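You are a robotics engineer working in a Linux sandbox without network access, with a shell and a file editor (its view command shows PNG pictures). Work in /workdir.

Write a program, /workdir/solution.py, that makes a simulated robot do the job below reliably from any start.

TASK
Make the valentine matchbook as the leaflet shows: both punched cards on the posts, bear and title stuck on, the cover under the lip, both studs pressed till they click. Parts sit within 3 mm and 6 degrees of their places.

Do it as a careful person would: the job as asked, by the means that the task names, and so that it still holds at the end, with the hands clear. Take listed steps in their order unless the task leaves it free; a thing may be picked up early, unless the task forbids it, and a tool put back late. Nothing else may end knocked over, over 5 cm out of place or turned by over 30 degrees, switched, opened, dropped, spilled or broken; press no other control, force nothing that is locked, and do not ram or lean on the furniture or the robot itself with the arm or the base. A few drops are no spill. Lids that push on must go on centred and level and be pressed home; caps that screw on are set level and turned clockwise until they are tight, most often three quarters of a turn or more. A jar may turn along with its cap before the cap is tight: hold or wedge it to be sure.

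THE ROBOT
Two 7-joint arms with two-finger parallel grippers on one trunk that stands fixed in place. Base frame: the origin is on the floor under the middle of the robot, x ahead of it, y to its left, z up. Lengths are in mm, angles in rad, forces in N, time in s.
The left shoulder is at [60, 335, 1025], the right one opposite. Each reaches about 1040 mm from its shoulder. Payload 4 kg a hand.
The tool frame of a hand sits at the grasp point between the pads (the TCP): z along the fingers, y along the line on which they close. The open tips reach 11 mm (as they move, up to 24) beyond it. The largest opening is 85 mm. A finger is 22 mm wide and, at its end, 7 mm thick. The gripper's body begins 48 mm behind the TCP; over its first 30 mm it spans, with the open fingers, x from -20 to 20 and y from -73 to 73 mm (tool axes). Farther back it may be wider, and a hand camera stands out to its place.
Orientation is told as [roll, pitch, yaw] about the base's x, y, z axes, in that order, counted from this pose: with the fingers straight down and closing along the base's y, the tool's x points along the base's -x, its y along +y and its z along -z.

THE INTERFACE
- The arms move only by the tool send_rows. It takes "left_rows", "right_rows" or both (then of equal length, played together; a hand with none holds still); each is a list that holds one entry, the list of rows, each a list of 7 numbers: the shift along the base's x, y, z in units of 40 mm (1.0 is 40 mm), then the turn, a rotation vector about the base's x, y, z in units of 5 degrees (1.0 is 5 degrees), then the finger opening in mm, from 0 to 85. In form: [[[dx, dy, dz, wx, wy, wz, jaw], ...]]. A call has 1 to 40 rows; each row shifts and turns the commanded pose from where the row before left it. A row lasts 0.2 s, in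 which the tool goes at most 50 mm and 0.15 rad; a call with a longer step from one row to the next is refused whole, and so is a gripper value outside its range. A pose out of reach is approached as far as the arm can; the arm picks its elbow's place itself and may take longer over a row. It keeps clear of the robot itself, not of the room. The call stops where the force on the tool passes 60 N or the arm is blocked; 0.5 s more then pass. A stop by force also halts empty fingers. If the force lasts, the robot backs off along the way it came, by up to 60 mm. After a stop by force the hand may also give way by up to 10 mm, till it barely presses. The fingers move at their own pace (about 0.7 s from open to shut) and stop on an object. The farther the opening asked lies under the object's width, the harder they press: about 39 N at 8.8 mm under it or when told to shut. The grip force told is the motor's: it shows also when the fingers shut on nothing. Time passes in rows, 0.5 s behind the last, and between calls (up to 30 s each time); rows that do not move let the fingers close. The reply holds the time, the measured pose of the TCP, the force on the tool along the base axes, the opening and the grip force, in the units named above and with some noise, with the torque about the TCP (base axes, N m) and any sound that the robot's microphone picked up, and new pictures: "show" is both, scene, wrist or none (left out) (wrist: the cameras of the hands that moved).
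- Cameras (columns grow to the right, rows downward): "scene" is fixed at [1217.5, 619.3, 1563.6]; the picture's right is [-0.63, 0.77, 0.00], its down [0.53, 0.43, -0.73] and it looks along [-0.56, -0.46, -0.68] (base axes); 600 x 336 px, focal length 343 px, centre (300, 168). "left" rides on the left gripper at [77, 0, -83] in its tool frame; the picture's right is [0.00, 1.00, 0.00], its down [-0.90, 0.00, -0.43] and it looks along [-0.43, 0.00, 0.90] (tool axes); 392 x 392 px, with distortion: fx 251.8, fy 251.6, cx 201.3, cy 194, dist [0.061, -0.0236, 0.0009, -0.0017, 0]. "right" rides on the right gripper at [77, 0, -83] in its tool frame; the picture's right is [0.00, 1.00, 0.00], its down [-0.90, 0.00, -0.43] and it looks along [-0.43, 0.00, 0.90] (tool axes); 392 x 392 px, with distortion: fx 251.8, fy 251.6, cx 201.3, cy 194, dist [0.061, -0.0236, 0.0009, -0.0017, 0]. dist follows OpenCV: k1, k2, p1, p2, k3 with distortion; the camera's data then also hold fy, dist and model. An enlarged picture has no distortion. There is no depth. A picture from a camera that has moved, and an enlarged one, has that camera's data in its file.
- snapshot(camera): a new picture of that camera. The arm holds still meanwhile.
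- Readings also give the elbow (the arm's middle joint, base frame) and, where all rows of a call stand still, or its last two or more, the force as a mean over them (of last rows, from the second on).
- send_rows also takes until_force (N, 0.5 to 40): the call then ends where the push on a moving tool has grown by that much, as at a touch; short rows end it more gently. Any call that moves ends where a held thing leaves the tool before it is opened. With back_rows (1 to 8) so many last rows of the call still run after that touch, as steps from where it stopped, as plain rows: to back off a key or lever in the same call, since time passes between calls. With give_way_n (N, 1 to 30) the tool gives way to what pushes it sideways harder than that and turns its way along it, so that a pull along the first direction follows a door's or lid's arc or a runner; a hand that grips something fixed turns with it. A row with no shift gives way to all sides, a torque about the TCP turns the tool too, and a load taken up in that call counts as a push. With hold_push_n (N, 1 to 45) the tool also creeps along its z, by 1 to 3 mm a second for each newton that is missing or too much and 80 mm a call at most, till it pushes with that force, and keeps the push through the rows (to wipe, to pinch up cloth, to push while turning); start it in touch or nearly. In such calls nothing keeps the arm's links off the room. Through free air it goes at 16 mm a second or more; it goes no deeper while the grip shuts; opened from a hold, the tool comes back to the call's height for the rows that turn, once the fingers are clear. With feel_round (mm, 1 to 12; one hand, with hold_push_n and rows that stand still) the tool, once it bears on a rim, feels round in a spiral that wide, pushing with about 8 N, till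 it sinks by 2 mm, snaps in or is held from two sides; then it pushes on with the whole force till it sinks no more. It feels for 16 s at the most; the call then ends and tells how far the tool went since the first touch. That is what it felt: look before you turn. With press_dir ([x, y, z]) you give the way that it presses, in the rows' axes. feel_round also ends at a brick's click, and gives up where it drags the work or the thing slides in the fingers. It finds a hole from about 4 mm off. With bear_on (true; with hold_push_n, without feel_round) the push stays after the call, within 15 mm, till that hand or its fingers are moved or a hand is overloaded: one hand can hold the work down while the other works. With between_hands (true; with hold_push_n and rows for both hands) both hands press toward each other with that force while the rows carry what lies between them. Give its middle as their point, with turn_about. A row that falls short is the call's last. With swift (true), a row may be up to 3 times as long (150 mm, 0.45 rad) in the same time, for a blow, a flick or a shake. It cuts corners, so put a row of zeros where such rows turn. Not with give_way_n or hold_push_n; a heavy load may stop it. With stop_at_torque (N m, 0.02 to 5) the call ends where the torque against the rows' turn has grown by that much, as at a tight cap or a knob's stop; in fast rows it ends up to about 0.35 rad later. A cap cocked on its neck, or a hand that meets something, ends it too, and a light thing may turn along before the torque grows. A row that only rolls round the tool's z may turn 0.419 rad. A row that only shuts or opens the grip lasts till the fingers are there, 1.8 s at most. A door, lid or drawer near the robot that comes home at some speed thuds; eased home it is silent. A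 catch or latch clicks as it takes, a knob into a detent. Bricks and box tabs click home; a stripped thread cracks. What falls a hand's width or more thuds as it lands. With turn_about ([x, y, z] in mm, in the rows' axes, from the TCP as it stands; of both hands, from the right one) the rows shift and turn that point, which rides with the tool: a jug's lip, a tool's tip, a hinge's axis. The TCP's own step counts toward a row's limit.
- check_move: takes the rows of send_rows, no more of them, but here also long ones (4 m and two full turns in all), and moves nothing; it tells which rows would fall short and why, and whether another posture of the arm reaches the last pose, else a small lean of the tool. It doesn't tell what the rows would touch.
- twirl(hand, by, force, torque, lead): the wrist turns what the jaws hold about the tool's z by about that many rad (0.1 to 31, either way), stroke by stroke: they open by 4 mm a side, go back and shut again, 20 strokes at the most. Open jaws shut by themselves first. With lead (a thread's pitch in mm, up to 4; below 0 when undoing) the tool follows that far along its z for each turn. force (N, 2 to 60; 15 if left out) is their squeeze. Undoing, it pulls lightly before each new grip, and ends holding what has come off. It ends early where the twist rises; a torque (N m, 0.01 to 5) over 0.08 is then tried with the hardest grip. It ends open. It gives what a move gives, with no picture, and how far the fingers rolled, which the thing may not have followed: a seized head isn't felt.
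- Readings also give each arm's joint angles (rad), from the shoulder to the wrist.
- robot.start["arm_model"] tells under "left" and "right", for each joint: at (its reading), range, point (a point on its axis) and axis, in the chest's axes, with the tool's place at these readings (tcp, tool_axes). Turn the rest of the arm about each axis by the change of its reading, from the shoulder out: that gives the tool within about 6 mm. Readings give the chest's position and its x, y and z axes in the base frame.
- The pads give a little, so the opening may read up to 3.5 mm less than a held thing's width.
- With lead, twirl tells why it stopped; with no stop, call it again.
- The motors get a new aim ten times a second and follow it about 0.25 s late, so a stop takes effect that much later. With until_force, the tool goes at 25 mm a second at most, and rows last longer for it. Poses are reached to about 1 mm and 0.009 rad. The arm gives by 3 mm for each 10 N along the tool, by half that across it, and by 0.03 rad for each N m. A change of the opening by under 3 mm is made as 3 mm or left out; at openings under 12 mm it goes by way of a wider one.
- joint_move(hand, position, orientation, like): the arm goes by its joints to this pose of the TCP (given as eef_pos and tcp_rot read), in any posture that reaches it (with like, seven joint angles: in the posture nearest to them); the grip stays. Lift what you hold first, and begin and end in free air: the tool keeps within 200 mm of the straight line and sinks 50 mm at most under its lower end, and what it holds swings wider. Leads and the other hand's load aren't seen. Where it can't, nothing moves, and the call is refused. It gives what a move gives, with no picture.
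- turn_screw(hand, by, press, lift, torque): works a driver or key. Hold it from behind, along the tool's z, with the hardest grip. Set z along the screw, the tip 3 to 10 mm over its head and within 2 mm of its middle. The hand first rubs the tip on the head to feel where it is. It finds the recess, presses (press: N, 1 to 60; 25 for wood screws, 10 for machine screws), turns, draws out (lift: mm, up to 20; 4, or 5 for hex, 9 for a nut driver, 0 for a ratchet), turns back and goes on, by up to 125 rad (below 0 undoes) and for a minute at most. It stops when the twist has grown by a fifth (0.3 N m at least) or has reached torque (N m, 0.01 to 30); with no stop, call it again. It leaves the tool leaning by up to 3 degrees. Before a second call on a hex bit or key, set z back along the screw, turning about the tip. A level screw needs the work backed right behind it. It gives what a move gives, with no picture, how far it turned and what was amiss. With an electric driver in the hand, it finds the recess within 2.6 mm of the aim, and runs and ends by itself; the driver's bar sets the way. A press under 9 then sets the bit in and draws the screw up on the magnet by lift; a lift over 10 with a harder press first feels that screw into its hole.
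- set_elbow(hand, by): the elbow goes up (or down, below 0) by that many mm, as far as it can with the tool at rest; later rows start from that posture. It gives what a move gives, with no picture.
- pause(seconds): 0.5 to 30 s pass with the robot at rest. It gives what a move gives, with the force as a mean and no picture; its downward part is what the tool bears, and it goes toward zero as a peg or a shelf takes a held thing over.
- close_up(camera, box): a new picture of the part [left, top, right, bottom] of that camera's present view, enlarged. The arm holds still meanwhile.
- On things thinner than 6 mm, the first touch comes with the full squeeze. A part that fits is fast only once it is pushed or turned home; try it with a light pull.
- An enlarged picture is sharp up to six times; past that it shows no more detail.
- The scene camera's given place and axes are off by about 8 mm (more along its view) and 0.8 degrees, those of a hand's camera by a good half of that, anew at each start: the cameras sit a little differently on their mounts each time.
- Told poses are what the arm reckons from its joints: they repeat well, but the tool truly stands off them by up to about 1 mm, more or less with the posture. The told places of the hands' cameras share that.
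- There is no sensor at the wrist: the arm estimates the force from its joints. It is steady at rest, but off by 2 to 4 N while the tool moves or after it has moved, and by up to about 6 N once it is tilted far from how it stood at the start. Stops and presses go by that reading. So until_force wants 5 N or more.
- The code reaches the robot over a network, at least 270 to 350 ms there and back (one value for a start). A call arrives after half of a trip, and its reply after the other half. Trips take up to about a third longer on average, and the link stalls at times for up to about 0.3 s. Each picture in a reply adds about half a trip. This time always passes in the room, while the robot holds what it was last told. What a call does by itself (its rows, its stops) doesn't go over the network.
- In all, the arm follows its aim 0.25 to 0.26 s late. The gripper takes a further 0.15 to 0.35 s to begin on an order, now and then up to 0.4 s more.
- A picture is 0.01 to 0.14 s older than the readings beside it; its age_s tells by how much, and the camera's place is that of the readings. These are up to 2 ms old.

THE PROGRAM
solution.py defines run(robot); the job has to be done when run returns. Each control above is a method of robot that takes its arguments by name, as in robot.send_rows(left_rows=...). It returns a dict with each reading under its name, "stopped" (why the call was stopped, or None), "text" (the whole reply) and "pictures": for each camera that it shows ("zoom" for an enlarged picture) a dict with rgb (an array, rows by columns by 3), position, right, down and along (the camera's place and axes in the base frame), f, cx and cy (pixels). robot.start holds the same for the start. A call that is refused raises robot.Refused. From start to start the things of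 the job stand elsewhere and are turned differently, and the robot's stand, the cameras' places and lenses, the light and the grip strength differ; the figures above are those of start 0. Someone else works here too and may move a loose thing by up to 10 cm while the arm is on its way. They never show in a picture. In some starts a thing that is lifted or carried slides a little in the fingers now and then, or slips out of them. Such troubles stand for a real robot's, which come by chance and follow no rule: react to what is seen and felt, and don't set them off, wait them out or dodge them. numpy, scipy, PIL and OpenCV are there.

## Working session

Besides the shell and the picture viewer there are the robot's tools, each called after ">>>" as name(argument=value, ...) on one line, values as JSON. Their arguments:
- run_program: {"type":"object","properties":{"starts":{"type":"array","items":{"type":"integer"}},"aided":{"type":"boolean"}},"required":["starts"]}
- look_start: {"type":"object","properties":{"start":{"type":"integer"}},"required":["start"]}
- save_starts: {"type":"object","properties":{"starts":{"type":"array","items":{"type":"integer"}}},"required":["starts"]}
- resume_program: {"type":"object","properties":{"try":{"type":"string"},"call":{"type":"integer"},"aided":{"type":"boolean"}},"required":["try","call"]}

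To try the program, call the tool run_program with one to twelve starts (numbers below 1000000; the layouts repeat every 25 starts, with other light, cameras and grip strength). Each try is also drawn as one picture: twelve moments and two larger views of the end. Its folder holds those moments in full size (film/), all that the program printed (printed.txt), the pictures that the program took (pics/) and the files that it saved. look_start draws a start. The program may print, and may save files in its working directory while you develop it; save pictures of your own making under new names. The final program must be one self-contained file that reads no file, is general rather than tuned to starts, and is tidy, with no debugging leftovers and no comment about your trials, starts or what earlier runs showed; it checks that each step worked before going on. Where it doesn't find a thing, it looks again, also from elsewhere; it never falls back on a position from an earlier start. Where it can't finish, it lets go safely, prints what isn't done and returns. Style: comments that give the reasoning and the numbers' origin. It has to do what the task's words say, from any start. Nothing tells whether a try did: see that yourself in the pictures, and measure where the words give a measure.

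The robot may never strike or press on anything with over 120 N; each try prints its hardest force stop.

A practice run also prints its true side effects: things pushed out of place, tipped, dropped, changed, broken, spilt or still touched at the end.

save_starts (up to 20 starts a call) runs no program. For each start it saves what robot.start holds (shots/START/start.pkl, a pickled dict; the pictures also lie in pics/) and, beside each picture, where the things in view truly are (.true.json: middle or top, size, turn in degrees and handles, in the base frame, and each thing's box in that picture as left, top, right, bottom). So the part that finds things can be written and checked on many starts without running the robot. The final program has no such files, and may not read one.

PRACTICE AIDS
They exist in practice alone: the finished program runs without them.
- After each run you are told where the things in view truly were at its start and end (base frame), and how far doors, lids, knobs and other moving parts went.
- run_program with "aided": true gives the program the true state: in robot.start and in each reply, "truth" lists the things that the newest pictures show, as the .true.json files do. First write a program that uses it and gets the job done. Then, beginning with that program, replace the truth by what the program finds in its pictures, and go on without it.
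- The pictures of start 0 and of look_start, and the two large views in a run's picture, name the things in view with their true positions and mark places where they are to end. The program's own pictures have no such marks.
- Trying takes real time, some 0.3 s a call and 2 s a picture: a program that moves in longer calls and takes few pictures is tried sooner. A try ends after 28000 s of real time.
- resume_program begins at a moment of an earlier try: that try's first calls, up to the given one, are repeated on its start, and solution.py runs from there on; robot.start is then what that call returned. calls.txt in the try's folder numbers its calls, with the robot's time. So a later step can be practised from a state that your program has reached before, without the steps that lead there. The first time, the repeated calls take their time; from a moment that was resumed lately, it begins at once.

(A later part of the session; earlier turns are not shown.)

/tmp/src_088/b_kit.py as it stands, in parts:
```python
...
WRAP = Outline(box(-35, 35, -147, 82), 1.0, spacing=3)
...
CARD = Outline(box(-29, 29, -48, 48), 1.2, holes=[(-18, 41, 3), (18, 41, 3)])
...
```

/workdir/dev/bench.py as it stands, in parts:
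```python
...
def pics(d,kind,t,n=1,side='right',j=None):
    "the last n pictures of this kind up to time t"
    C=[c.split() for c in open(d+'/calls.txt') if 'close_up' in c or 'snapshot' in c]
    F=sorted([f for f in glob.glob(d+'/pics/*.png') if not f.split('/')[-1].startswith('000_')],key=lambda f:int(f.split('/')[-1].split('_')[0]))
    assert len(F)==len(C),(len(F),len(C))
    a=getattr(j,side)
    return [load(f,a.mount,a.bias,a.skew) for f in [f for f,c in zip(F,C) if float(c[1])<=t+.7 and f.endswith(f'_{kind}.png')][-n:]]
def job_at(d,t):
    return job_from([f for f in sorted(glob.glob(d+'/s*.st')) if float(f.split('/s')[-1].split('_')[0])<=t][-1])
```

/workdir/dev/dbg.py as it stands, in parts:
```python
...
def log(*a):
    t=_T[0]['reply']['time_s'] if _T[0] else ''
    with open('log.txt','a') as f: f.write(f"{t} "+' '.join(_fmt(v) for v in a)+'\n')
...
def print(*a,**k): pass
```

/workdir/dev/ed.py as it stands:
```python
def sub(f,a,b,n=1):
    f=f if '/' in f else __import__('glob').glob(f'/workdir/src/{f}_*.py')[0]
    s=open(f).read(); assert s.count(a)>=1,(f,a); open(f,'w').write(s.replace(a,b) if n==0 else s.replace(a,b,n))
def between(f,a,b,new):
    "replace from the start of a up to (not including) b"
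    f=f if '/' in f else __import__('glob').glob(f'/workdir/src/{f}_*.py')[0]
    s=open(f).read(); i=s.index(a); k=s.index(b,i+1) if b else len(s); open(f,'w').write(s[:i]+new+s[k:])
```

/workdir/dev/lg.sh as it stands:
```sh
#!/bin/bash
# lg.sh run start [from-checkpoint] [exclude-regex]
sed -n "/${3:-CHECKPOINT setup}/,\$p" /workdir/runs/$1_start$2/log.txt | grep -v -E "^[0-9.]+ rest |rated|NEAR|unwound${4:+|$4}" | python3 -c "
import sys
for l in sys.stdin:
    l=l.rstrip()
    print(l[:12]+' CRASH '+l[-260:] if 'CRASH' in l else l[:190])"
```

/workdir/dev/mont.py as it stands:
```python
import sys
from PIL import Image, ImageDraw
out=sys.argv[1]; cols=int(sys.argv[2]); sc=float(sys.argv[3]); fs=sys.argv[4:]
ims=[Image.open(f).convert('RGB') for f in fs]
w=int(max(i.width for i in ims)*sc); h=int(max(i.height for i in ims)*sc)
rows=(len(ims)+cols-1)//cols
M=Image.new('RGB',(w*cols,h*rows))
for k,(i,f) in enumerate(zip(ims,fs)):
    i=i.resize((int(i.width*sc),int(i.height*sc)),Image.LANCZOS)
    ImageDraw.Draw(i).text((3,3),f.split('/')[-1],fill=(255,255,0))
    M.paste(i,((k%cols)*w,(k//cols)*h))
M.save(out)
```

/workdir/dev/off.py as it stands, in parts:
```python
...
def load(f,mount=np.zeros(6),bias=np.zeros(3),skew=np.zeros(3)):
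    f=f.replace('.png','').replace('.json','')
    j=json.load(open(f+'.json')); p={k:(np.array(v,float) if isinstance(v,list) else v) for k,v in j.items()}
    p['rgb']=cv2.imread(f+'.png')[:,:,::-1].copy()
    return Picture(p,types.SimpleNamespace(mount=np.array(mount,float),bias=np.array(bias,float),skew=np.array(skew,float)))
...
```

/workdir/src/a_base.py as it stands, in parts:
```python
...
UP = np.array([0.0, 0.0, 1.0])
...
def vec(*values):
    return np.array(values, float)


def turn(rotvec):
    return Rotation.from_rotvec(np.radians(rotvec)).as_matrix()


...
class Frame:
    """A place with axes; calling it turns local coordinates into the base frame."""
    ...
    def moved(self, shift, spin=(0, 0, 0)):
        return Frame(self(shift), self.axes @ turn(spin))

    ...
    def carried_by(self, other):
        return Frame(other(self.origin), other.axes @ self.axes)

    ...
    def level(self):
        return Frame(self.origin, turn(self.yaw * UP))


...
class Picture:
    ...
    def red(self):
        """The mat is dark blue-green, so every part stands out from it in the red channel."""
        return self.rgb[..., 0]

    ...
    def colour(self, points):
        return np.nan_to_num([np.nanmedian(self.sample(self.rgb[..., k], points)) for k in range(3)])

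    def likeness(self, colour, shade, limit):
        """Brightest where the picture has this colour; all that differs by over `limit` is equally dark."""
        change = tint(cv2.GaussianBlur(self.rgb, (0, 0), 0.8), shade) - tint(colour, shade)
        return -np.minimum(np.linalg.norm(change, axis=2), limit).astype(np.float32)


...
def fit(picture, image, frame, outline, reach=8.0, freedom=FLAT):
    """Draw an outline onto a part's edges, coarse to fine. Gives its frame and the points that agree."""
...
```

View /workdir/runs/091_start157/film.png

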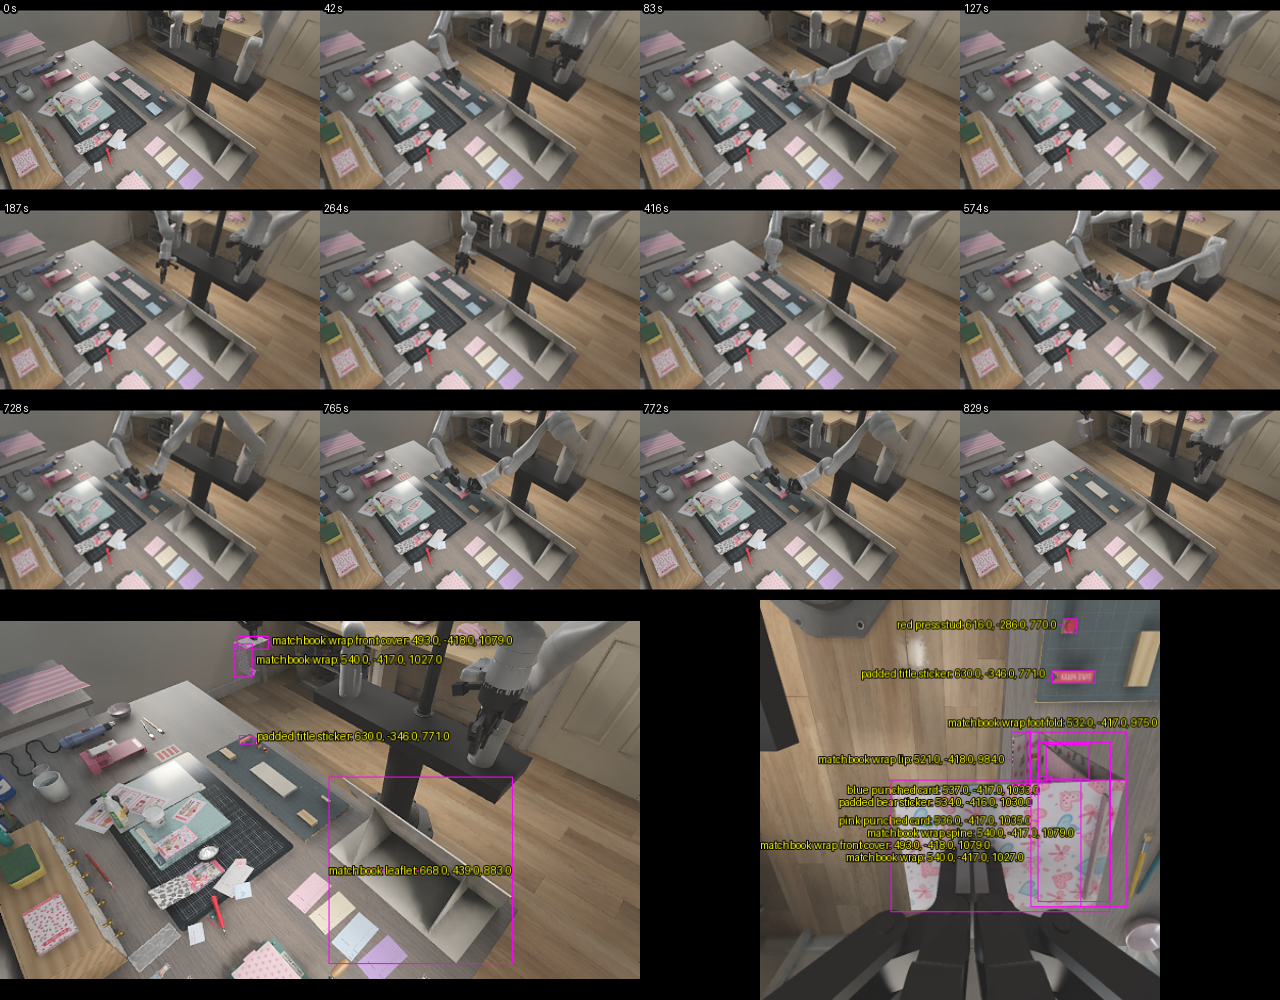

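```bash
cd /workdir; dev/lg.sh 091 152 "CHECKPOINT parts" | head -50; echo -------; dev/lg.sh 091 154 "CHECKPOINT folded" | head -40
```

```text
121.0 CHECKPOINT parts
130.8 strays [-119.74, -279.56, -2.0] [87.19, -115.38, -2.0]
146.2 stud [-120.36, -281.9, -8.0] [-0.0, -0.0, 1.0] error 0.31 ground -18.48
146.2 plan right [25.5, -25.42, -134.91] [36.0, 0.06, -89.91] [-75.0, -160.0, 5.5]
150.1 see stud [0.75, 0.39, 0.0] [0.0, 0.0, -0.0] 0.06
157.8 seized 13.60 38.10
159.2 lane [[-120.0, -282.0], [-75.0, -184.0]] 12 [-5, 1, 3, 3, 3, 3, 7, 7, 7, 7, 7, 7]
162.8 TROUBLE forced drop parked 0.79
162.8    TRUE red press stud:[566, -234, 757] y0.0 t58 | red press stud:[774, -146, 766] y-28.0 t0
173.0 strays [87.4, -115.1, -2.0] [-123.55, -200.78, -2.0]
188.6 stud [83.79, -115.07, -0.0] [-0.0, -0.0, 1.0] error 0.20 ground -10.99
188.6 plan right [36.0, 0.06, -89.91] [36.0, 0.06, -89.91] [-75.0, -160.0, 5.5]
192.3 see stud [0.08, 0.2, 0.0] [0.0, -0.0, -0.0] 0.07
200.0 seized 13.20 37.70
201.4 lane [[84.0, -115.0], [52.0, -160.0], [-75.0, -184.0]] 20 [-4, -4, -4, -5, -5, -3, -3, -3, -3, -3, -5, -5, -5, -5, -5, -5, -3, 2, 2, 2]
205.2 TROUBLE forced drop parked 0.50
205.2    TRUE red press stud:[566, -234, 757] y0.0 t58 | red press stud:[700, -222, 766] y19.0 t180
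215.3 strays [-123.58, -202.85, -2.0] [10.27, -191.08, -2.0]
226.1 stud [9.67, -190.43, -5.7] [-0.0, 0.0, -1.0] error 0.17 ground -10.34
226.1 plan left [-60.0, -0.1, 90.09] [-30.0, -0.05, 270.09] [-68.0, -70.0, -4.01]
237.1 see stud [-0.12, -3.7, -0.0] [-0.0, -0.0, 0.0] 0.68
244.8 seized 13.60 37.70
246.3 lane [[9.0, -194.0], [-52.0, -160.0], [-70.0, -120.0], [-68.0, -70.0]] 26 [11, 11, 11, 11, 9, 1, 7, 7, 7, 7, 9, 9, 9, 9, 9, 3, -1, -1, -1, -1, -1, -1, -1, -3, -3, -3]
285.7 stud [-73.39, -68.98, -4.0] [0.05, -1.0, 0.0] error 0.20 ground -11.36
285.7 plan right [59.94, 2.77, -87.35] [-28.99, 7.72, -104.91] [-75.0, -160.0, 5.5]
290.0 see stud [0.23, 0.57, -0.0] [0.0, 0.0, -0.03] 0.17
297.6 seized 13.20 37.60
299.1 lane [[-73.0, -68.0], [-81.0, -183.0]] 14 [-5, -5, -5, -5, -5, -5, -1, 7, 7, 7, 7, 7, 7, 7]
302.5    REPLY right stopped in row 13 (right hand): the held thing left the tool; the commanded pose is now the measured one q [6.0, 67.0, -45.0, 57.0, 53.0, 91.0, 30.0] tool [613.4, -190.4
302.5 TROUBLE something slipped out of the right hand
302.5    TRUE red press stud:[566, -234, 757] y0.0 t58 | red press stud:[609, -158, 766] y164.0 t180
312.9 strays [-80.37, -127.07, -2.0] [-123.49, -199.5, -2.0]
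331.5 stud [-122.27, -203.3, -10.35] [0.68, -0.09, 0.73] error 0.41 ground -19.24
331.5 plan right [5.29, 39.65, -7.6] [-3.0, -0.0, -89.91] [-75.0, -205.0, 5.5]
337.9 TROUBLE no stud is to be seen where one should be
337.9    TRUE red press stud:[609, -158, 766] y164.0 t180
348.1 strays [-81.3, -127.96, -2.0]
362.0 stud [-81.56, -126.81, -5.7] [-0.0, -0.0, -1.0] error 0.13 ground -11.24
362.0 plan right [60.0, 0.1, -89.91] [-30.0, -0.05, -89.91] [-68.0, -70.0, -4.01]
371.7 see stud [-0.5, 0.75, -0.0] [0.0, 0.0, 0.0] 0.22
379.1 seized 13.60 37.90
380.6 lane [[-82.0, -126.0], [-68.0, -70.0]] 13 [-5, -5, -5, -5, -5, -5, -5, -5, -5, -5, -5, -5, -5]
405.6 stud [-70.6, -69.11, -4.0] [0.07, -1.0, 0.0] error 0.15 ground -11.72
405.6 plan right [59.87, 4.01, -86.17] [-28.99, 7.72, -104.91] [-75.0, -160.0, 5.5]
409.8 see stud [-0.7, 0.67, -0.0] [0.0, 0.0, -0.08] 0.16
417.5 seized 13.60 38.00
419.0 lane [[-71.0, -68.0], [-81.0, -183.0]] 14 [-5, -5, -5, -5, -5, -5, -1, 7, 7, 7, 7, 7, 7, 7]
425.7    TRUE red press stud:[609, -213, 780] y-137.0 t0
425.7 holder <[-75.46, -159.91, -1.95] y-0.07 t0.0> 0.95
439.8 in holder 4.48 [-2.2, 1.8, 7.4]
-------
695.6 CHECKPOINT folded
699.7 see stud [0.37, 0.3, 0.0] [0.0, 0.0, -0.0] 0.04
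706.8 seized 13.70 38.80
708.2 lane [[-76.0, -203.0], [0.0, -160.0], [0.0, 0.0], [18.0, 19.0]] 29 [7, 7, 7, 7, 3, -5, -5, -5, -5, -5, -1, 7, 9, 9, 9, 9, 9, 15, 17, 17, 17, 17, 17, 17, 17, 17, 17, 17, 17]
710.7 TROUBLE forced drop stud1 0.10
710.7    TRUE red press stud:[615, -238, 770] y111.0 t0 | red press stud:[679, -259, 765] y105.0 t90
719.3 strays [-13.21, -179.51, -2.0] [-79.28, -265.16, -2.0]
723.8 see stud [0.87, 1.03, 0.0] [0.0, -0.0, 0.0] 0.05
730.9 seized 13.70 38.90
732.3 lane [[-75.0, -156.0], [-18.0, -140.0], [0.0, -100.0], [0.0, 0.0], [18.0, 19.0]] 24 [7, 7, 7, 7, 1, -3, 7, 9, 9, 9, 9, 9, 13, 17, 17, 17, 17, 17, 17, 17, 17, 17, 17, 17]
741.1 held stud [-0.36, 0.28, -0.0]
741.1    TRUE red press stud:[709, -63, 793] y111.0 t0
741.1 socket [19.8, 44.1, 6.6] 0.15
741.1 lip check 0.28
747.8 over socket [0.09, 0.04, 2.9]
755.0 entered [0.65, 0.54, -1.68] [-2.4, -0.1, 4.8]
762.1    REPLY right heard: snap q [-9.0, 77.0, -61.0, 51.0, 26.0, 58.0, 69.0] tool [710.9, -42.3, 804.4]
762.1 pressed [0.66, 0.93, -3.25] [-3.4, 1.1, 13.5]
768.0    HINGE stud 1 spine 87.2 cover 93.8 foot 91.1 lip 93.8 | [691.0, -80.0, 768.0] y180.0 t0
774.2 CHECKPOINT stud1
789.6 strays [-12.9, -178.31, -2.0]
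800.3 stud [-13.59, -178.93, -4.0] [-0.97, -0.25, 0.0] error 0.16 ground -11.29
800.3 plan right [14.77, -58.15, -165.75] [-28.99, 7.73, -104.93] [-75.0, -160.0, 5.5]
805.6 see stud [0.59, 0.72, -0.0] [0.0, -0.0, 0.87] 0.13
812.8 seized 13.70 38.20
814.1 lane [[-13.0, -178.0], [-81.0, -183.0]] 15 [-7, -7, -5, -5, -5, -3, -3, -3, 5, 7, 7, 7, 7, 7, 7]
818.6 TROUBLE forced drop stud2 0.91
818.6    TRUE red press stud:[460, -275, 128] y-52.0 t117 | red press stud:[709, -37, 780] y111.0 t0
821.2    REPLY right heard: thud q [-1.0, 66.0, -54.0, 65.0, 65.0, 94.0, 20.0] tool [616.9, -249.0, 833.5]
828.9 strays
836.1 strays
842.5 strays
849.7 strays
856.8 strays
864.1 strays
870.5 strays
870.5 CRASH  CRASH 870.5 CRASH make:1882>persist:1830>fasten:1791>gather_studs:1783 GiveUp('a stud cannot be found or stood up')
```

```bash
cd /workdir; dev/lg.sh 091 157 "CHECKPOINT parked" | sed -n '1,/CHECKPOINT bear/p'; ls runs/091_start157/pics | tail -60 | tr '\n' ' '
```

```text
434.4 CHECKPOINT parked
439.4 card <[-0.41, -0.05, -0.07] y0.00 t0.2> [-0.0, 0.18, 0.0] 1.00
439.4 locate blue card <[34.95, 185.13, 1.44] y-2.01 t0.3> 0.96
447.0 seized 58.00 17.10
447.0 gripped right [0.0, -10.0, 0.0] 3.80 58.00 17.10 [0.1, 0.05, 0.22] [-0.2, -3.7, -0.6]
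451.2 card <[0.25, 0.51, -0.21] y0.03 t3.2> [-3.15, 0.02, 0.03] 0.83
455.3 book <[-0.47, 0.7, -0.47] y0.02 t0.0> 73
455.3 socket [17.9, 42.9, 6.6] 0.10
455.3 socket [-17.9, 42.9, 6.6] 0.08
455.3 card <[-0.95, -1.81, 0.0] y0.23 t0.4> [-0.0, 0.43, 0.23] 0.33
461.3 above [-0.55, 43.01, 8.56]
463.3 card <[0.18, 0.27, 0.02] y0.50 t6.9> [6.84, 0.52, 0.47] 0.34
463.3 holes [-0.69, 43.17, 8.45]
467.4 card <[0.98, 1.97, -2.3] y-0.28 t0.3> [-0.19, -0.18, -0.28] 0.86
471.6 book <[-1.02, -2.86, -0.3] y-0.14 t0.0> 49
471.6 socket [17.0, 42.5, 6.6] 0.01
471.6 card <[-0.15, 0.34, 0.04] y0.13 t0.2> [0.03, -0.18, 0.13] 0.47
477.3 above [-0.53, 43.49, 8.51]
479.4 card <[0.17, -0.35, 0.02] y-0.02 t1.1> [1.1, -0.16, -0.02] 0.55
479.4 holes [-0.19, 42.99, 4.65]
484.0 book <[-0.66, -2.98, -0.12] y-0.12 t0.0> 90
484.0 card <[-0.4, -0.23, -0.15] y-0.17 t0.0> [0.03, 0.01, -0.17] 0.97
484.0 misplaced blue card <[-0.4, -0.23, -0.15] y-0.17 t0.0>
484.0 CHECKPOINT blue
487.9 card <[-0.13, -0.02, 0.25] y-0.02 t0.6> [-0.61, 0.18, -0.02] 1.00
487.9 locate pink card <[34.94, -245.0, 1.58] y1.97 t0.3> 0.96
495.1 seized 58.00 18.10
495.1 gripped right [0.0, -10.0, 0.0] 3.80 58.00 18.10 [0.42, -0.12, 0.43] [-0.7, -2.7, -0.4]
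499.8 card <[0.52, -0.32, 0.63] y0.22 t0.9> [0.04, -0.91, 0.22] 0.76
504.0 book <[-0.73, -3.05, -0.44] y-0.14 t0.0> 61
504.0 socket [16.3, 43.2, 6.6] 0.00
504.0 card <[0.16, 0.32, -0.0] y-0.32 t0.2> [0.0, 0.15, -0.32] 0.51
509.7 above [0.27, 42.95, 8.22]
511.8 card <[-0.55, -0.06, -0.01] y-0.04 t0.2> [-0.05, 0.18, -0.04] 0.50
511.8 holes [-0.25, 42.89, 3.78]
516.4 book <[-1.0, -3.52, -0.12] y-0.14 t0.0> 92
516.4 card <[-0.04, 0.25, 0.05] y0.14 t0.2> [-0.14, -0.09, 0.14] 0.64
516.4 misplaced pink card <[-0.04, 0.25, 0.05] y0.14 t0.2>
516.4 CHECKPOINT pink
519.5 book coarse <[-0.97, 10.48, 0.0] y-0.14 t0.0> 0.91
519.5    TRUE wrap foot fold:0.1 | wrap front cover:-0.0 | wrap lip:-0.0 | wrap spine:0.1 | wrap:[689, -68, 768] y180.0 t0
519.5 book <[-0.84, 11.69, 0.04] y-0.12 t0.0> 198
519.5 misplaced bear <[-59.78, 164.46, -0.6] y0.69 t0.0>
524.8 locate bear <[-60.29, 168.77, 4.2] y0.57 t0.0> 0.96
533.4 seized 24.50 17.30
533.4 gripped right [0.0, -8.0, 0.0] 3.60 24.50 17.30 [0.62, 0.15, 0.27] [1.8, -3.5, -0.6]
537.9 book <[-0.63, 12.28, -0.19] y-0.12 t0.0> 89
550.2 lowered [0.81, -0.63, 2.1] [0.9, -3.9, 0.4]
565.8 pinned -0.70 [-0.45, 9.51, 4.34] [-0.7, 0.7, 3.9] [1.6, -4.8, -1.7]
572.8 pressed [-0.1, 9.26, 4.19] [-1.6, 1.4, 6.5]
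588.7 book coarse <[-2.63, 12.29, 0.0] y-0.12 t0.0> 0.91
588.7    TRUE wrap foot fold:0.1 | wrap front cover:0.0 | wrap lip:-0.0 | wrap spine:-0.0 | wrap:[689, -68, 768] y180.0 t0
588.7 book <[-0.89, 12.02, 0.3] y-0.13 t0.0> 197
588.7 misplaced bear <[0.5, -0.5, 0.0] y0.00 t0.0>
588.7 CHECKPOINT bear
299_zoom.json 299_zoom.png 301_zoom.json 301_zoom.png 308_zoom.json 308_zoom.png 311_zoom.json 311_zoom.png 335_right.json 335_right.png 336_right.json 336_right.png 337_zoom.json 337_zoom.png 338_zoom.json 338_zoom.png 339_right.json 339_right.png 340_zoom.json 340_zoom.png 342_right.json 342_right.png 344_right.json 344_right.png 356_zoom.json 356_zoom.png 385_scene.json 385_scene.png 388_zoom.json 388_zoom.png 406_zoom.json 406_zoom.png 407_scene.json 407_scene.png 414_zoom.json 414_zoom.png 415_scene.json 415_scene.png 417_zoom.json 417_zoom.png 418_scene.json 418_scene.png 420_zoom.json 420_zoom.png 421_scene.json 421_scene.png 423_zoom.json 423_zoom.png 424_scene.json 424_scene.png 425_scene.json 425_scene.png 429_zoom.json 429_zoom.png 430_scene.json 430_scene.png 434_zoom.json 434_zoom.png 435_scene.json 435_scene.png 
```

```bash
cd /workdir; grep -E " 51[0-9]\.[0-9] s| 588\.7 s" runs/091_start157/calls.txt; ls runs/091_start157/pics/*.png | sed 's/.*\///' | tr '\n' ' ' | cut -c 500-1400
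```

```text
251 511.8 s send_rows
252 512.1 s close_up
253 514.5 s send_rows
254 516.4 s send_rows
255 516.7 s close_up
256 519.5 s send_rows
257 519.8 s snapshot
292 588.7 s send_rows
_zoom.png 143_zoom.png 145_zoom.png 155_zoom.png 156_right.png 169_right.png 171_zoom.png 174_zoom.png 176_right.png 178_right.png 180_zoom.png 184_zoom.png 186_zoom.png 200_zoom.png 203_zoom.png 205_zoom.png 215_zoom.png 216_right.png 229_right.png 231_zoom.png 233_zoom.png 235_right.png 237_right.png 240_zoom.png 247_zoom.png 250_zoom.png 257_zoom.png 260_zoom.png 263_zoom.png 269_zoom.png 272_zoom.png 275_zoom.png 282_zoom.png 285_zoom.png 291_zoom.png 295_zoom.png 297_right.png 298_right.png 299_zoom.png 301_zoom.png 308_zoom.png 311_zoom.png 335_right.png 336_right.png 337_zoom.png 338_zoom.png 339_right.png 340_zoom.png 342_right.png 344_right.png 356_zoom.png 385_scene.png 388_zoom.png 406_zoom.png 407_scene.png 414_zoom.png 415_scene.png 417_zoom.png 418_scene.png 420_zoom.png 421_scene.png 423_zoom.png 424_scene.png 425_scene.png 429_zoom.png 430_scene.png 434_zoom.png 435_scene.
```

```bash
cd /workdir; P=runs/091_start157/pics; python3 dev/mont.py /tmp/m.png 4 0.9 $P/295_zoom.png $P/297_right.png $P/299_zoom.png $P/308_zoom.png $P/311_zoom.png $P/337_zoom.png $P/340_zoom.png $P/388_zoom.png
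```

```text
(no output)
```

View /tmp/m.png

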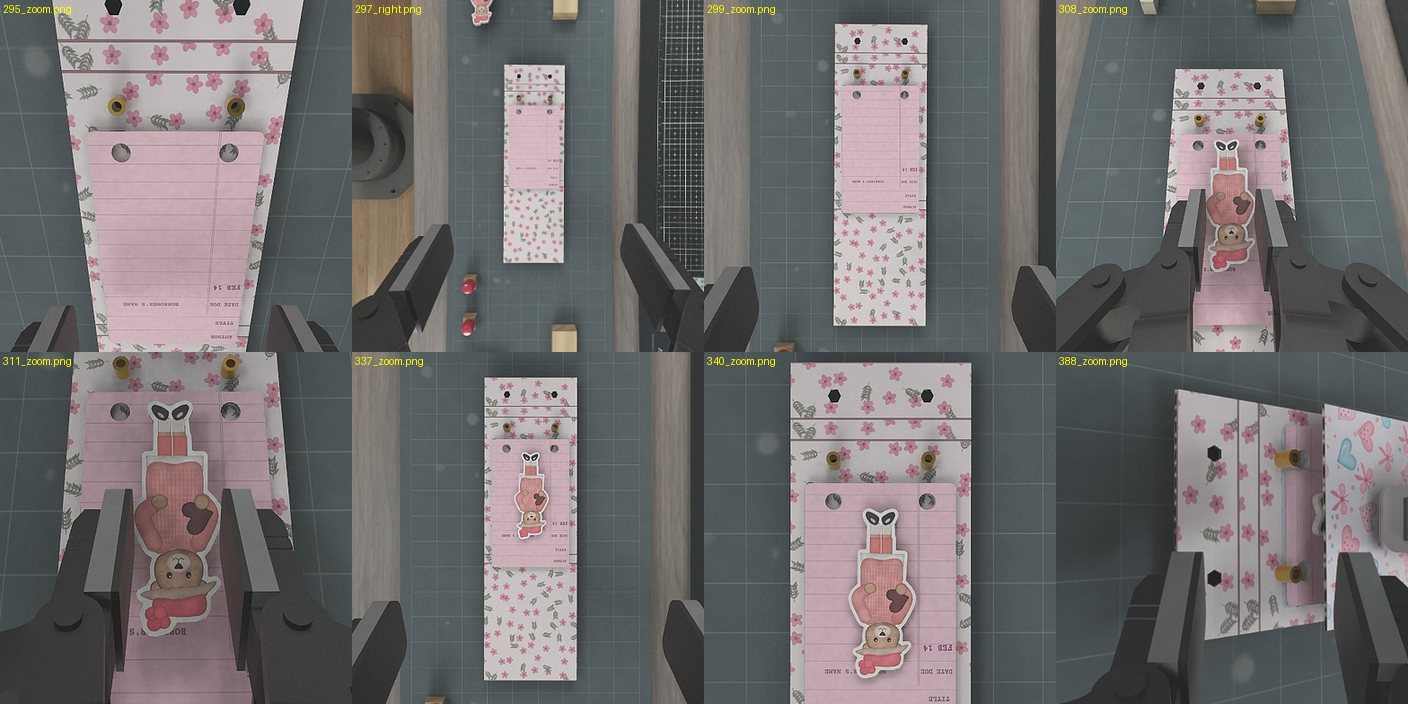

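```bash
cd /workdir; P=runs/091_start157/pics; python3 dev/mont.py /tmp/m.png 4 0.95 $P/240_zoom.png $P/247_zoom.png $P/250_zoom.png $P/257_zoom.png $P/260_zoom.png $P/263_zoom.png $P/269_zoom.png $P/272_zoom.png; for n in 240 247 250 257 260 263 269 272; do python3 - <<P
import json,glob
f='$P/${n}_zoom'
import os
t=[x for x in glob.glob(f+'*.json')]
d=json.load(open(f+'.json')); print($n,t,{k:d[k] for k in d if k in('time_s','age_s')}, list(d)[:14])
P
done
```

```text
240 ['runs/091_start157/pics/240_zoom.json'] {'age_s': 0.03} ['position', 'right', 'down', 'along', 'f', 'cx', 'cy', 'age_s']
247 ['runs/091_start157/pics/247_zoom.json'] {'age_s': 0.032} ['position', 'right', 'down', 'along', 'f', 'cx', 'cy', 'age_s']
250 ['runs/091_start157/pics/250_zoom.json'] {'age_s': 0.018} ['position', 'right', 'down', 'along', 'f', 'cx', 'cy', 'age_s']
257 ['runs/091_start157/pics/257_zoom.json'] {'age_s': 0.03} ['position', 'right', 'down', 'along', 'f', 'cx', 'cy', 'age_s']
260 ['runs/091_start157/pics/260_zoom.json'] {'age_s': 0.032} ['position', 'right', 'down', 'along', 'f', 'cx', 'cy', 'age_s']
263 ['runs/091_start157/pics/263_zoom.json'] {'age_s': 0.018} ['position', 'right', 'down', 'along', 'f', 'cx', 'cy', 'age_s']
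269 ['runs/091_start157/pics/269_zoom.json'] {'age_s': 0.024} ['position', 'right', 'down', 'along', 'f', 'cx', 'cy', 'age_s']
272 ['runs/091_start157/pics/272_zoom.json'] {'age_s': 0.042} ['position', 'right', 'down', 'along', 'f', 'cx', 'cy', 'age_s']
```

View /tmp/m.png

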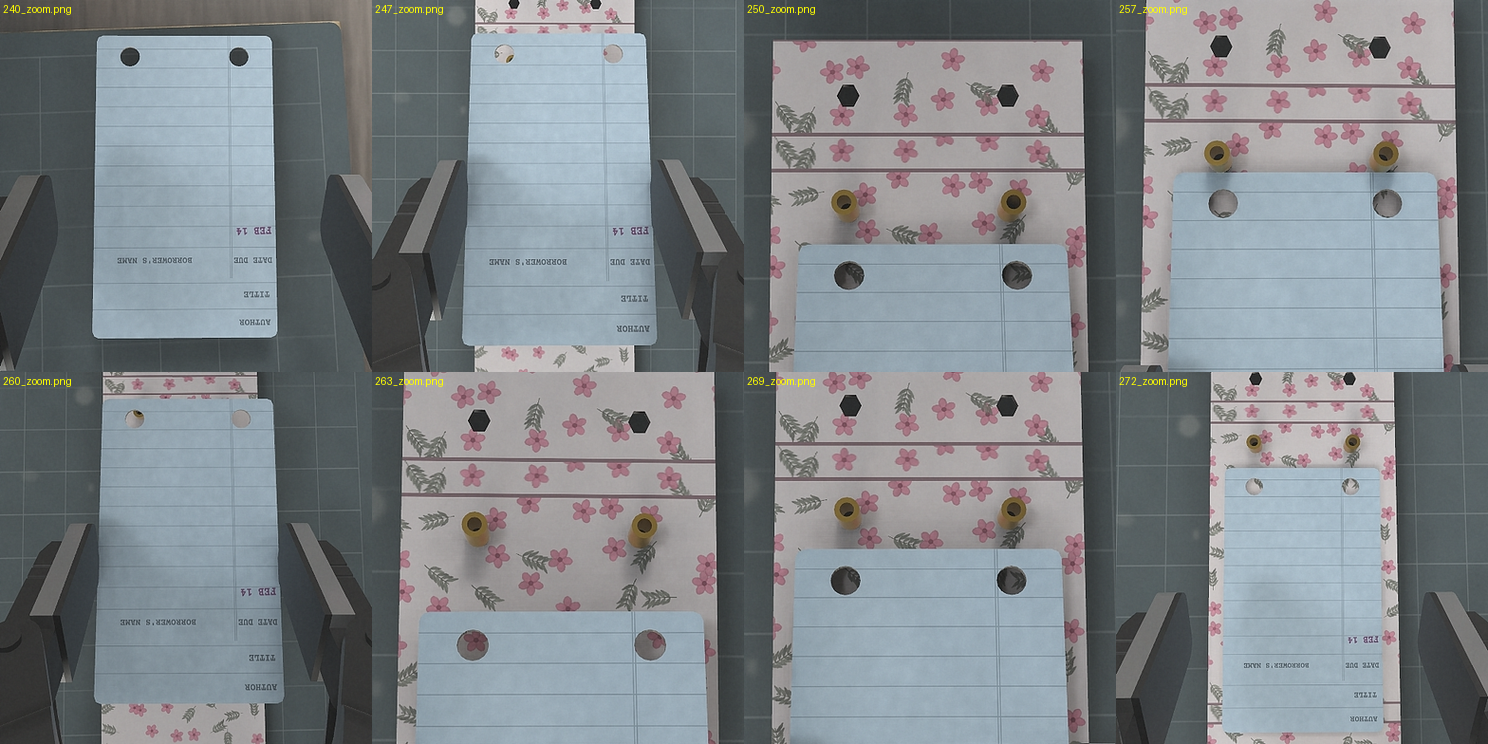

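```bash
cd /workdir; python3 - <<'P'
import glob,re,numpy as np
rows=[]
for f in sorted(glob.glob('runs/0[7-9]*_start*/log.txt')):
    closed=False
    for l in open(f):
        if 'CHECKPOINT folded' in l or 'lip check' in l or 'CHECKPOINT bear' in l: closed=True
        m=re.match(r'([\d.]+) socket \[(.*?)\] ([-\d.]+)',l)
        if m and not closed: rows.append((float(m[3]),f.split('/')[1],m[1],m[2]))
s=np.array([r[0] for r in rows]); print(len(s),np.percentile(s,[0,1,2,5,10,25,50,75]))
for r in sorted(rows)[:30]: print(r)
P
cat dev/mont.py; cat dev/bench.py | head -60
```

```text
277 [0.   0.03 0.03 0.04 0.05 0.06 0.08 0.09]
(0.0, '091_start157', '504.0', '16.3, 43.2, 6.6')
(0.01, '091_start157', '471.6', '17.0, 42.5, 6.6')
(0.03, '071_start77', '434.8', '17.6, 44.3, 6.6')
(0.03, '071_start77', '450.5', '17.6, 43.1, 6.6')
(0.03, '071_start77', '466.1', '14.0, 43.4, 6.6')
(0.03, '090_start145', '545.4', '17.7, 43.5, 6.6')
(0.03, '091_start159', '556.5', '17.8, 43.4, 6.6')
(0.04, '071_start79', '352.5', '17.7, 43.2, 6.6')
(0.04, '071_start79', '369.1', '17.7, 43.3, 6.6')
(0.04, '071_start81', '303.0', '17.8, 42.5, 6.6')
(0.04, '071_start84', '414.2', '17.8, 43.5, 6.6')
(0.04, '075_start106', '329.7', '17.8, 43.6, 6.6')
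(0.04, '075_start94', '305.2', '17.9, 43.6, 6.6')
(0.04, '083_start110', '317.1', '17.8, 43.7, 6.6')
(0.04, '083_start112', '313.8', '17.8, 43.5, 6.6')
(0.04, '083_start95', '410.0', '17.6, 43.3, 6.6')
(0.04, '091_start148', '397.0', '17.8, 43.7, 6.6')
(0.04, '091_start156', '559.2', '17.7, 43.3, 6.6')
(0.04, '091_start156', '600.7', '17.7, 43.3, 6.6')
(0.04, '091_start158', '613.5', '17.8, 43.2, 6.6')
(0.05, '071_start77', '450.5', '-17.8, 43.1, 6.6')
(0.05, '071_start77', '466.1', '-17.8, 43.5, 6.6')
(0.05, '071_start77', '508.5', '17.7, 41.2, 6.6')
(0.05, '071_start78', '321.3', '17.8, 43.3, 6.6')
(0.05, '071_start81', '345.2', '17.7, 43.7, 6.6')
(0.05, '071_start86', '350.9', '17.8, 42.7, 6.6')
(0.05, '072_start78', '325.5', '17.8, 44.5, 6.6')
(0.05, '072_start83', '389.4', '17.8, 42.3, 6.6')
(0.05, '072_start87', '394.2', '17.8, 43.6, 6.6')
(0.05, '072_start87', '437.5', '17.8, 43.1, 6.6')
import sys
from PIL import Image, ImageDraw
out=sys.argv[1]; cols=int(sys.argv[2]); sc=float(sys.argv[3]); fs=sys.argv[4:]
ims=[Image.open(f).convert('RGB') for f in fs]
w=int(max(i.width for i in ims)*sc); h=int(max(i.height for i in ims)*sc)
rows=(len(ims)+cols-1)//cols
M=Image.new('RGB',(w*cols,h*rows))
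for k,(i,f) in enumerate(zip(ims,fs)):
    i=i.resize((int(i.width*sc),int(i.height*sc)),Image.LANCZOS)
    ImageDraw.Draw(i).text((3,3),f.split('/')[-1],fill=(255,255,0))
    M.paste(i,((k%cols)*w,(k//cols)*h))
M.save(out)
exec(open('/workdir/dev/off.py').read())
import pickle,zlib
def job_from(f):
    st=pickle.loads(zlib.decompress(open(f,'rb').read()))
    r={'pictures':{'left':{},'right':{}}}
    for s in('left','right'): r.update({s+'_eef_pos':np.zeros(3),s+'_tcp_rot':np.zeros(3)})
    return restore(types.SimpleNamespace(start=r),Matchbook,st)
def cases(pattern):
    "run dir, time, part name, true centre, yaw, tile files, found files"
    for d in sorted(glob.glob('/workdir/runs/'+pattern)):
        L=open(d+'/log.txt').read().split('\n'); tiles=sorted(glob.glob(d+'/k*_tile.pkl')); T=[float(f.split('/k')[-1].split('_')[0]) for f in tiles]
        for i,l in enumerate(L):
            m=re.match(r'([\d.]+) spotted (blue card|pink card|bear|title)',l)
            if not m: continue
            t=float(m.group(1)); k=T.index(t)
            tr=next((x for x in (re.search(m.group(2)+r' ?(?:sticker)?:(\[.*?\]) y(\S+) t(\d+)',q) for q in L[i:i+14]) if x),None)
            if not tr: continue
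            sts=[f for f in sorted(glob.glob(d+'/s*.st')) if float(f.split('/s')[-1].split('_')[0])<=t]
            fo=[f for f in sorted(glob.glob(d+'/k*_found.pkl')) if t<float(f.split('/k')[-1].split('_')[0])<t+18]
            yield d,t,m.group(2),np.array(eval(tr.group(1)),float),float(tr.group(2)),tiles[k-3:k+1],fo,sts[-1]
def zoom_at(d,t,j,side='right'):
    Z=[float(c.split()[1]) for c in open(d+'/calls.txt') if 'close_up' in c]
    F=sorted(glob.glob(d+'/pics/*_zoom.png'),key=lambda f:int(f.split('/')[-1].split('_')[0])); a=getattr(j,side)
    return load(F[sum(z<=t for z in Z)],a.mount,a.bias,a.skew)
def pics(d,kind,t,n=1,side='right',j=None):
    "the last n pictures of this kind up to time t"
    C=[c.split() for c in open(d+'/calls.txt') if 'close_up' in c or 'snapshot' in c]
    F=sorted([f for f in glob.glob(d+'/pics/*.png') if not f.split('/')[-1].startswith('000_')],key=lambda f:int(f.split('/')[-1].split('_')[0]))
    assert len(F)==len(C),(len(F),len(C))
    a=getattr(j,side)
    return [load(f,a.mount,a.bias,a.skew) for f in [f for f,c in zip(F,C) if float(c[1])<=t+.7 and f.endswith(f'_{kind}.png')][-n:]]
def job_at(d,t):
    return job_from([f for f in sorted(glob.glob(d+'/s*.st')) if float(f.split('/s')[-1].split('_')[0])<=t][-1])
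```

```bash
cd /workdir; cat dev/off.py; cat > dev/t_ends.py <<'P'
exec(open('/workdir/dev/bench.py').read())
from multiprocessing import Pool
def fr(m):
    return Frame(np.array(eval(m[2])),turn(float(m[3])*UP))
def one(d):
    out=[]; L=open(d+'/log.txt').read().split('\n')
    for i,l in enumerate(L):
        m=re.match(r'([\d.]+) book <(\[.*?\]) y(\S+) t\S+> (\d+)',l)
        if not m: continue
        t=float(m[1])
        try: j=job_at(d,t)
        except IndexError: continue
        if j.closed: continue
        p=pics(d,'zoom',t-0.4,1,'right',j)[0]
        b=fr(m).carried_by(j.board)
        f,ag=fit(p,p.red(),b,WRAP,6,vec(5,5,.2,.05,.05,3))
        ny=WRAP.normals[:,1]
        kind='posts' if 'socket' in L[i+1] else 'check' if 'card' in L[i+1] and 'misplaced' in L[i+2] else 'other'
        s=f"{d.split('/')[-1]} {t} {kind} n={m[4]}/{ag.sum()} lip {ag[ny>.5].sum()} far {ag[ny<-.5].sum()}"
        if kind=='check':
            part=j.parts[0 if 'blue' in L[i+2] else 1]; bk=Frame(vec(*f.origin[:2],j.book.origin[2]),f.level().axes); g=bk.moved(part.place)
            c,a=fit(p,p.likeness(part.colour(p,g),0.33,0.25),g,CARD,2,vec(2,3,.3,1,.3,2))
            n=len(a)-36; cy=CARD.normals[:n,1]
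            s+=f" {part.name} top {a[:n][cy>.5].mean():.2f} bottom {a[:n][cy<-.5].mean():.2f} holes {a[n:].mean():.2f} all {a.mean():.2f}"
        out.append(s)
    return out
with Pool(8) as P:
    for o in P.map(one,sorted(glob.glob('/workdir/runs/09[01]_start*')+glob.glob('/workdir/runs/083_start*'))): print('\n'.join(o))
P
nproc; time python3 dev/t_ends.py > /tmp/ends.txt 2>&1; tail -3 /tmp/ends.txt; grep start157 /tmp/ends.txt; echo; awk '{print $6+$8, $0}' /tmp/ends.txt | sort -n | head -20
```

```text
import glob,json,re,os,types
for _f in sorted(glob.glob('/workdir/src/*.py')): exec(compile(open(_f).read(),_f,'exec'))
exec(open('/workdir/dev/dbg.py').read()); del print
def log(*a): print(*[_fmt(v) for v in a])
def load(f,mount=np.zeros(6),bias=np.zeros(3),skew=np.zeros(3)):
    f=f.replace('.png','').replace('.json','')
    j=json.load(open(f+'.json')); p={k:(np.array(v,float) if isinstance(v,list) else v) for k,v in j.items()}
    p['rgb']=cv2.imread(f+'.png')[:,:,::-1].copy()
    return Picture(p,types.SimpleNamespace(mount=np.array(mount,float),bias=np.array(bias,float),skew=np.array(skew,float)))
def ortho(p,frame,hx,hy,step):
    g=plane_grid(frame,hx,hy,step)
    return np.nan_to_num(np.stack([p.sample(p.rgb[...,k],g) for k in range(3)],-1)).astype(np.uint8)
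def save(f,im): cv2.imwrite(f,np.ascontiguousarray(np.asarray(im)[:,:,::-1]))
def mounts(d):
    return [np.array(eval(re.search(r'mount (\[.*?\])',l).group(1))) for l in open(d+'/log.txt') if ' mount ' in l]
def draw(p,pts,col=(0,255,0),im=None,k=2):
    im=cv2.resize(p.rgb.astype(np.uint8),None,fx=k,fy=k,interpolation=cv2.INTER_CUBIC) if im is None else im
    for u in p.pixels(np.atleast_2d(pts)): cv2.circle(im,(int((u[0]*k-.5)*16),int((u[1]*k-.5)*16)),16,col,-1,cv2.LINE_AA,4)
    return im
def kept(f):
    import pickle; d,m,b,sk,kw=pickle.load(open(f,'rb'))
    return Picture(d,types.SimpleNamespace(mount=m,bias=b,skew=sk)),{k:_dec(v) for k,v in kw.items()}
def fake(board,cls=None):
    r={'pictures':{'left':{},'right':{}}}
    for s in('left','right'): r.update({s+'_eef_pos':np.zeros(3),s+'_tcp_rot':np.zeros(3)})
    j=(cls or Studs)(types.SimpleNamespace(start=r)); j.board=j.book=Frame(board); return j
2
091_start159 681.7 other n=198/45 lip 0 far 0
091_start159 681.7 check n=111/45 lip 0 far 0 pink card top 0.00 bottom 0.52 holes 0.61 all 0.39
091_start159 719.9 other n=167/167 lip 6 far 16
091_start157 455.3 posts n=73/72 lip 23 far 0
091_start157 471.6 posts n=49/49 lip 3 far 0
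091_start157 484.0 check n=90/90 lip 2 far 0 blue card top 1.00 bottom 1.00 holes 1.00 all 0.97
091_start157 504.0 posts n=61/60 lip 0 far 0
091_start157 516.4 check n=92/92 lip 2 far 0 pink card top 1.00 bottom 0.10 holes 1.00 all 0.64
091_start157 519.5 other n=198/92 lip 0 far 0
091_start157 537.9 other n=89/89 lip 23 far 0
091_start157 588.7 other n=197/45 lip 0 far 0
091_start157 588.7 check n=111/46 lip 0 far 0 pink card top 0.00 bottom 0.21 holes 0.44 all 0.24
091_start157 628.5 other n=170/169 lip 7 far 15

0 
0 
0 
0 
0 083_start101 314.9 posts n=62/29 lip 0 far 0
0 083_start101 327.0 check n=113/42 lip 0 far 0 blue card top 0.93 bottom 0.00 holes 0.17 all 0.59
0 083_start101 362.6 posts n=62/62 lip 0 far 0
0 083_start101 451.1 check n=111/42 lip 0 far 0 pink card top 0.00 bottom 0.00 holes 0.56 all 0.35
0 083_start101 451.1 other n=198/43 lip 0 far 0
0 083_start107 307.1 posts n=71/25 lip 0 far 0
0 083_start107 339.3 posts n=62/62 lip 0 far 0
0 083_start107 425.2 check n=111/42 lip 0 far 0 pink card top 0.00 bottom 0.07 holes 0.61 all 0.34
0 083_start107 425.2 other n=198/43 lip 0 far 0
0 083_start108 448.8 posts n=60/30 lip 0 far 0
0 083_start108 492.7 posts n=63/62 lip 0 far 0
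0 083_start108 527.6 other n=89/0 lip 0 far 0
0 083_start108 576.1 check n=111/44 lip 0 far 0 pink card top 0.00 bottom 0.00 holes 0.64 all 0.36
0 083_start108 576.1 other n=198/44 lip 0 far 0
0 083_start109 448.0 check n=111/43 lip 0 far 0 pink card top 0.00 bottom 0.14 holes 0.72 all 0.31
0 083_start109 448.0 other n=198/43 lip 0 far 0
real	0m10.894s
user	0m19.851s
sys	0m0.714s
```

```bash
cd /workdir; python3 - <<'P'
import sys; sys.path.insert(0,'dev')
from ed import *
sub('dev/t_ends.py','''        p=pics(d,'zoom',t-0.4,1,'right',j)[0]
        b=fr(m).carried_by(j.board)
        f,ag=fit(p,p.red(),b,WRAP,6,vec(5,5,.2,.05,.05,3))
''','''        b=fr(m).carried_by(j.board)
        f,ag,p=min([(*fit(p,p.red(),b,WRAP,6,vec(5,5,.2,.05,.05,3)),p) for p in pics(d,'zoom',t+2,3,'right',j)],key=lambda e:abs(e[1].sum()-int(m[4])))
''')
P
time python3 dev/t_ends.py > /tmp/ends.txt 2>&1; grep start157 /tmp/ends.txt; echo; grep -c . /tmp/ends.txt; grep . /tmp/ends.txt | awk '{print $6+$8, $0}' | sort -n | head -24; echo; grep check /tmp/ends.txt | awk '{print $12+$16, $0}' | sort -n | head -20
```

```text
091_start157 455.3 posts n=73/72 lip 23 far 0
091_start157 471.6 posts n=49/49 lip 3 far 0
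091_start157 484.0 check n=90/90 lip 2 far 0 blue card top 1.00 bottom 1.00 holes 1.00 all 0.97
091_start157 504.0 posts n=61/60 lip 0 far 0
091_start157 516.4 check n=92/92 lip 2 far 0 pink card top 1.00 bottom 0.10 holes 1.00 all 0.64
091_start157 519.5 other n=198/198 lip 23 far 23
091_start157 537.9 other n=89/89 lip 23 far 0
091_start157 588.7 other n=197/197 lip 23 far 23
091_start157 588.7 check n=111/69 lip 0 far 0 pink card top 0.00 bottom 0.00 holes 0.42 all 0.49
091_start157 628.5 other n=170/169 lip 7 far 15

297
0 083_start101 314.9 posts n=62/44 lip 0 far 0
0 083_start101 362.6 posts n=62/62 lip 0 far 0
0 083_start101 451.1 check n=111/70 lip 0 far 0 pink card top 0.00 bottom 1.00 holes 0.47 all 0.53
0 083_start107 339.3 posts n=62/62 lip 0 far 0
0 083_start107 425.2 check n=111/69 lip 0 far 0 pink card top 0.00 bottom 1.00 holes 0.64 all 0.76
0 083_start108 448.8 posts n=60/30 lip 0 far 0
0 083_start108 492.7 posts n=63/62 lip 0 far 0
0 083_start108 576.1 check n=111/70 lip 0 far 0 pink card top 0.00 bottom 0.97 holes 0.33 all 0.65
0 083_start109 363.5 posts n=64/64 lip 0 far 0
0 083_start109 448.0 check n=111/70 lip 0 far 0 pink card top 0.00 bottom 0.90 holes 0.64 all 0.75
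0 083_start110 317.1 posts n=61/36 lip 0 far 0
0 083_start110 330.1 check n=111/41 lip 0 far 0 blue card top 0.93 bottom 0.00 holes 0.11 all 0.57
0 083_start110 360.5 posts n=64/62 lip 0 far 0
0 083_start110 443.6 check n=111/69 lip 0 far 0 pink card top 0.00 bottom 1.00 holes 0.47 all 0.69
0 083_start111 348.4 posts n=64/64 lip 0 far 0
0 083_start111 435.4 check n=111/70 lip 0 far 0 pink card top 0.00 bottom 1.00 holes 0.58 all 0.75
0 083_start112 313.8 posts n=135/44 lip 0 far 0
0 083_start112 326.5 check n=96/61 lip 0 far 0 blue card top 0.41 bottom 0.03 holes 0.28 all 0.19
0 083_start112 356.9 posts n=61/61 lip 0 far 0
0 083_start112 440.5 check n=111/70 lip 0 far 0 pink card top 0.00 bottom 0.97 holes 0.47 all 0.69
0 083_start113 312.6 posts n=68/32 lip 0 far 0
0 083_start113 355.3 posts n=65/66 lip 0 far 0
0 083_start113 439.3 check n=111/70 lip 0 far 0 pink card top 0.00 bottom 1.00 holes 0.47 all 0.67
0 083_start114 359.4 posts n=54/53 lip 0 far 0

0.17 091_start155 555.9 check n=113/52 lip 2 far 0 blue card top 0.17 bottom 0.00 holes 0.00 all 0.27
0.21 083_start95 422.8 check n=94/96 lip 3 far 0 blue card top 0.21 bottom 0.07 holes 0.00 all 0.25
0.31 090_start142 504.8 check n=113/91 lip 0 far 0 blue card top 0.17 bottom 0.14 holes 0.14 all 0.54
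0.33 083_start108 576.1 check n=111/70 lip 0 far 0 pink card top 0.00 bottom 0.97 holes 0.33 all 0.65
0.33 091_start155 674.8 check n=111/69 lip 0 far 0 pink card top 0.00 bottom 1.00 holes 0.33 all 0.64
0.36 090_start150 563.8 check n=111/70 lip 0 far 0 pink card top 0.00 bottom 0.97 holes 0.36 all 0.64
0.42 090_start145 670.4 check n=111/69 lip 0 far 0 pink card top 0.00 bottom 0.90 holes 0.42 all 0.63
0.42 091_start157 588.7 check n=111/69 lip 0 far 0 pink card top 0.00 bottom 0.00 holes 0.42 all 0.49
0.44 090_start138 570.5 check n=111/70 lip 0 far 0 pink card top 0.00 bottom 0.90 holes 0.44 all 0.62
0.44 091_start156 681.1 check n=111/70 lip 0 far 0 pink card top 0.00 bottom 1.00 holes 0.44 all 0.71
0.46 091_start156 571.2 check n=94/60 lip 0 far 0 blue card top 0.21 bottom 0.48 holes 0.25 all 0.27
0.47 083_start101 451.1 check n=111/70 lip 0 far 0 pink card top 0.00 bottom 1.00 holes 0.47 all 0.53
0.47 083_start110 443.6 check n=111/69 lip 0 far 0 pink card top 0.00 bottom 1.00 holes 0.47 all 0.69
0.47 083_start112 440.5 check n=111/70 lip 0 far 0 pink card top 0.00 bottom 0.97 holes 0.47 all 0.69
0.47 083_start113 439.3 check n=111/70 lip 0 far 0 pink card top 0.00 bottom 1.00 holes 0.47 all 0.67
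0.47 090_start146 592.2 check n=111/70 lip 0 far 0 pink card top 0.00 bottom 1.00 holes 0.47 all 0.67
0.5 083_start115 428.2 check n=111/70 lip 0 far 0 pink card top 0.00 bottom 1.00 holes 0.50 all 0.73
0.5 091_start153 699.0 check n=111/69 lip 0 far 0 pink card top 0.00 bottom 1.00 holes 0.50 all 0.67
0.5 091_start159 569.0 check n=113/41 lip 0 far 0 blue card top 0.17 bottom 0.00 holes 0.33 all 0.25
0.53 091_start154 542.4 check n=111/69 lip 0 far 0 pink card top 0.00 bottom 0.97 holes 0.53 all 0.55
real	0m21.058s
user	0m39.430s
sys	0m1.008s
```

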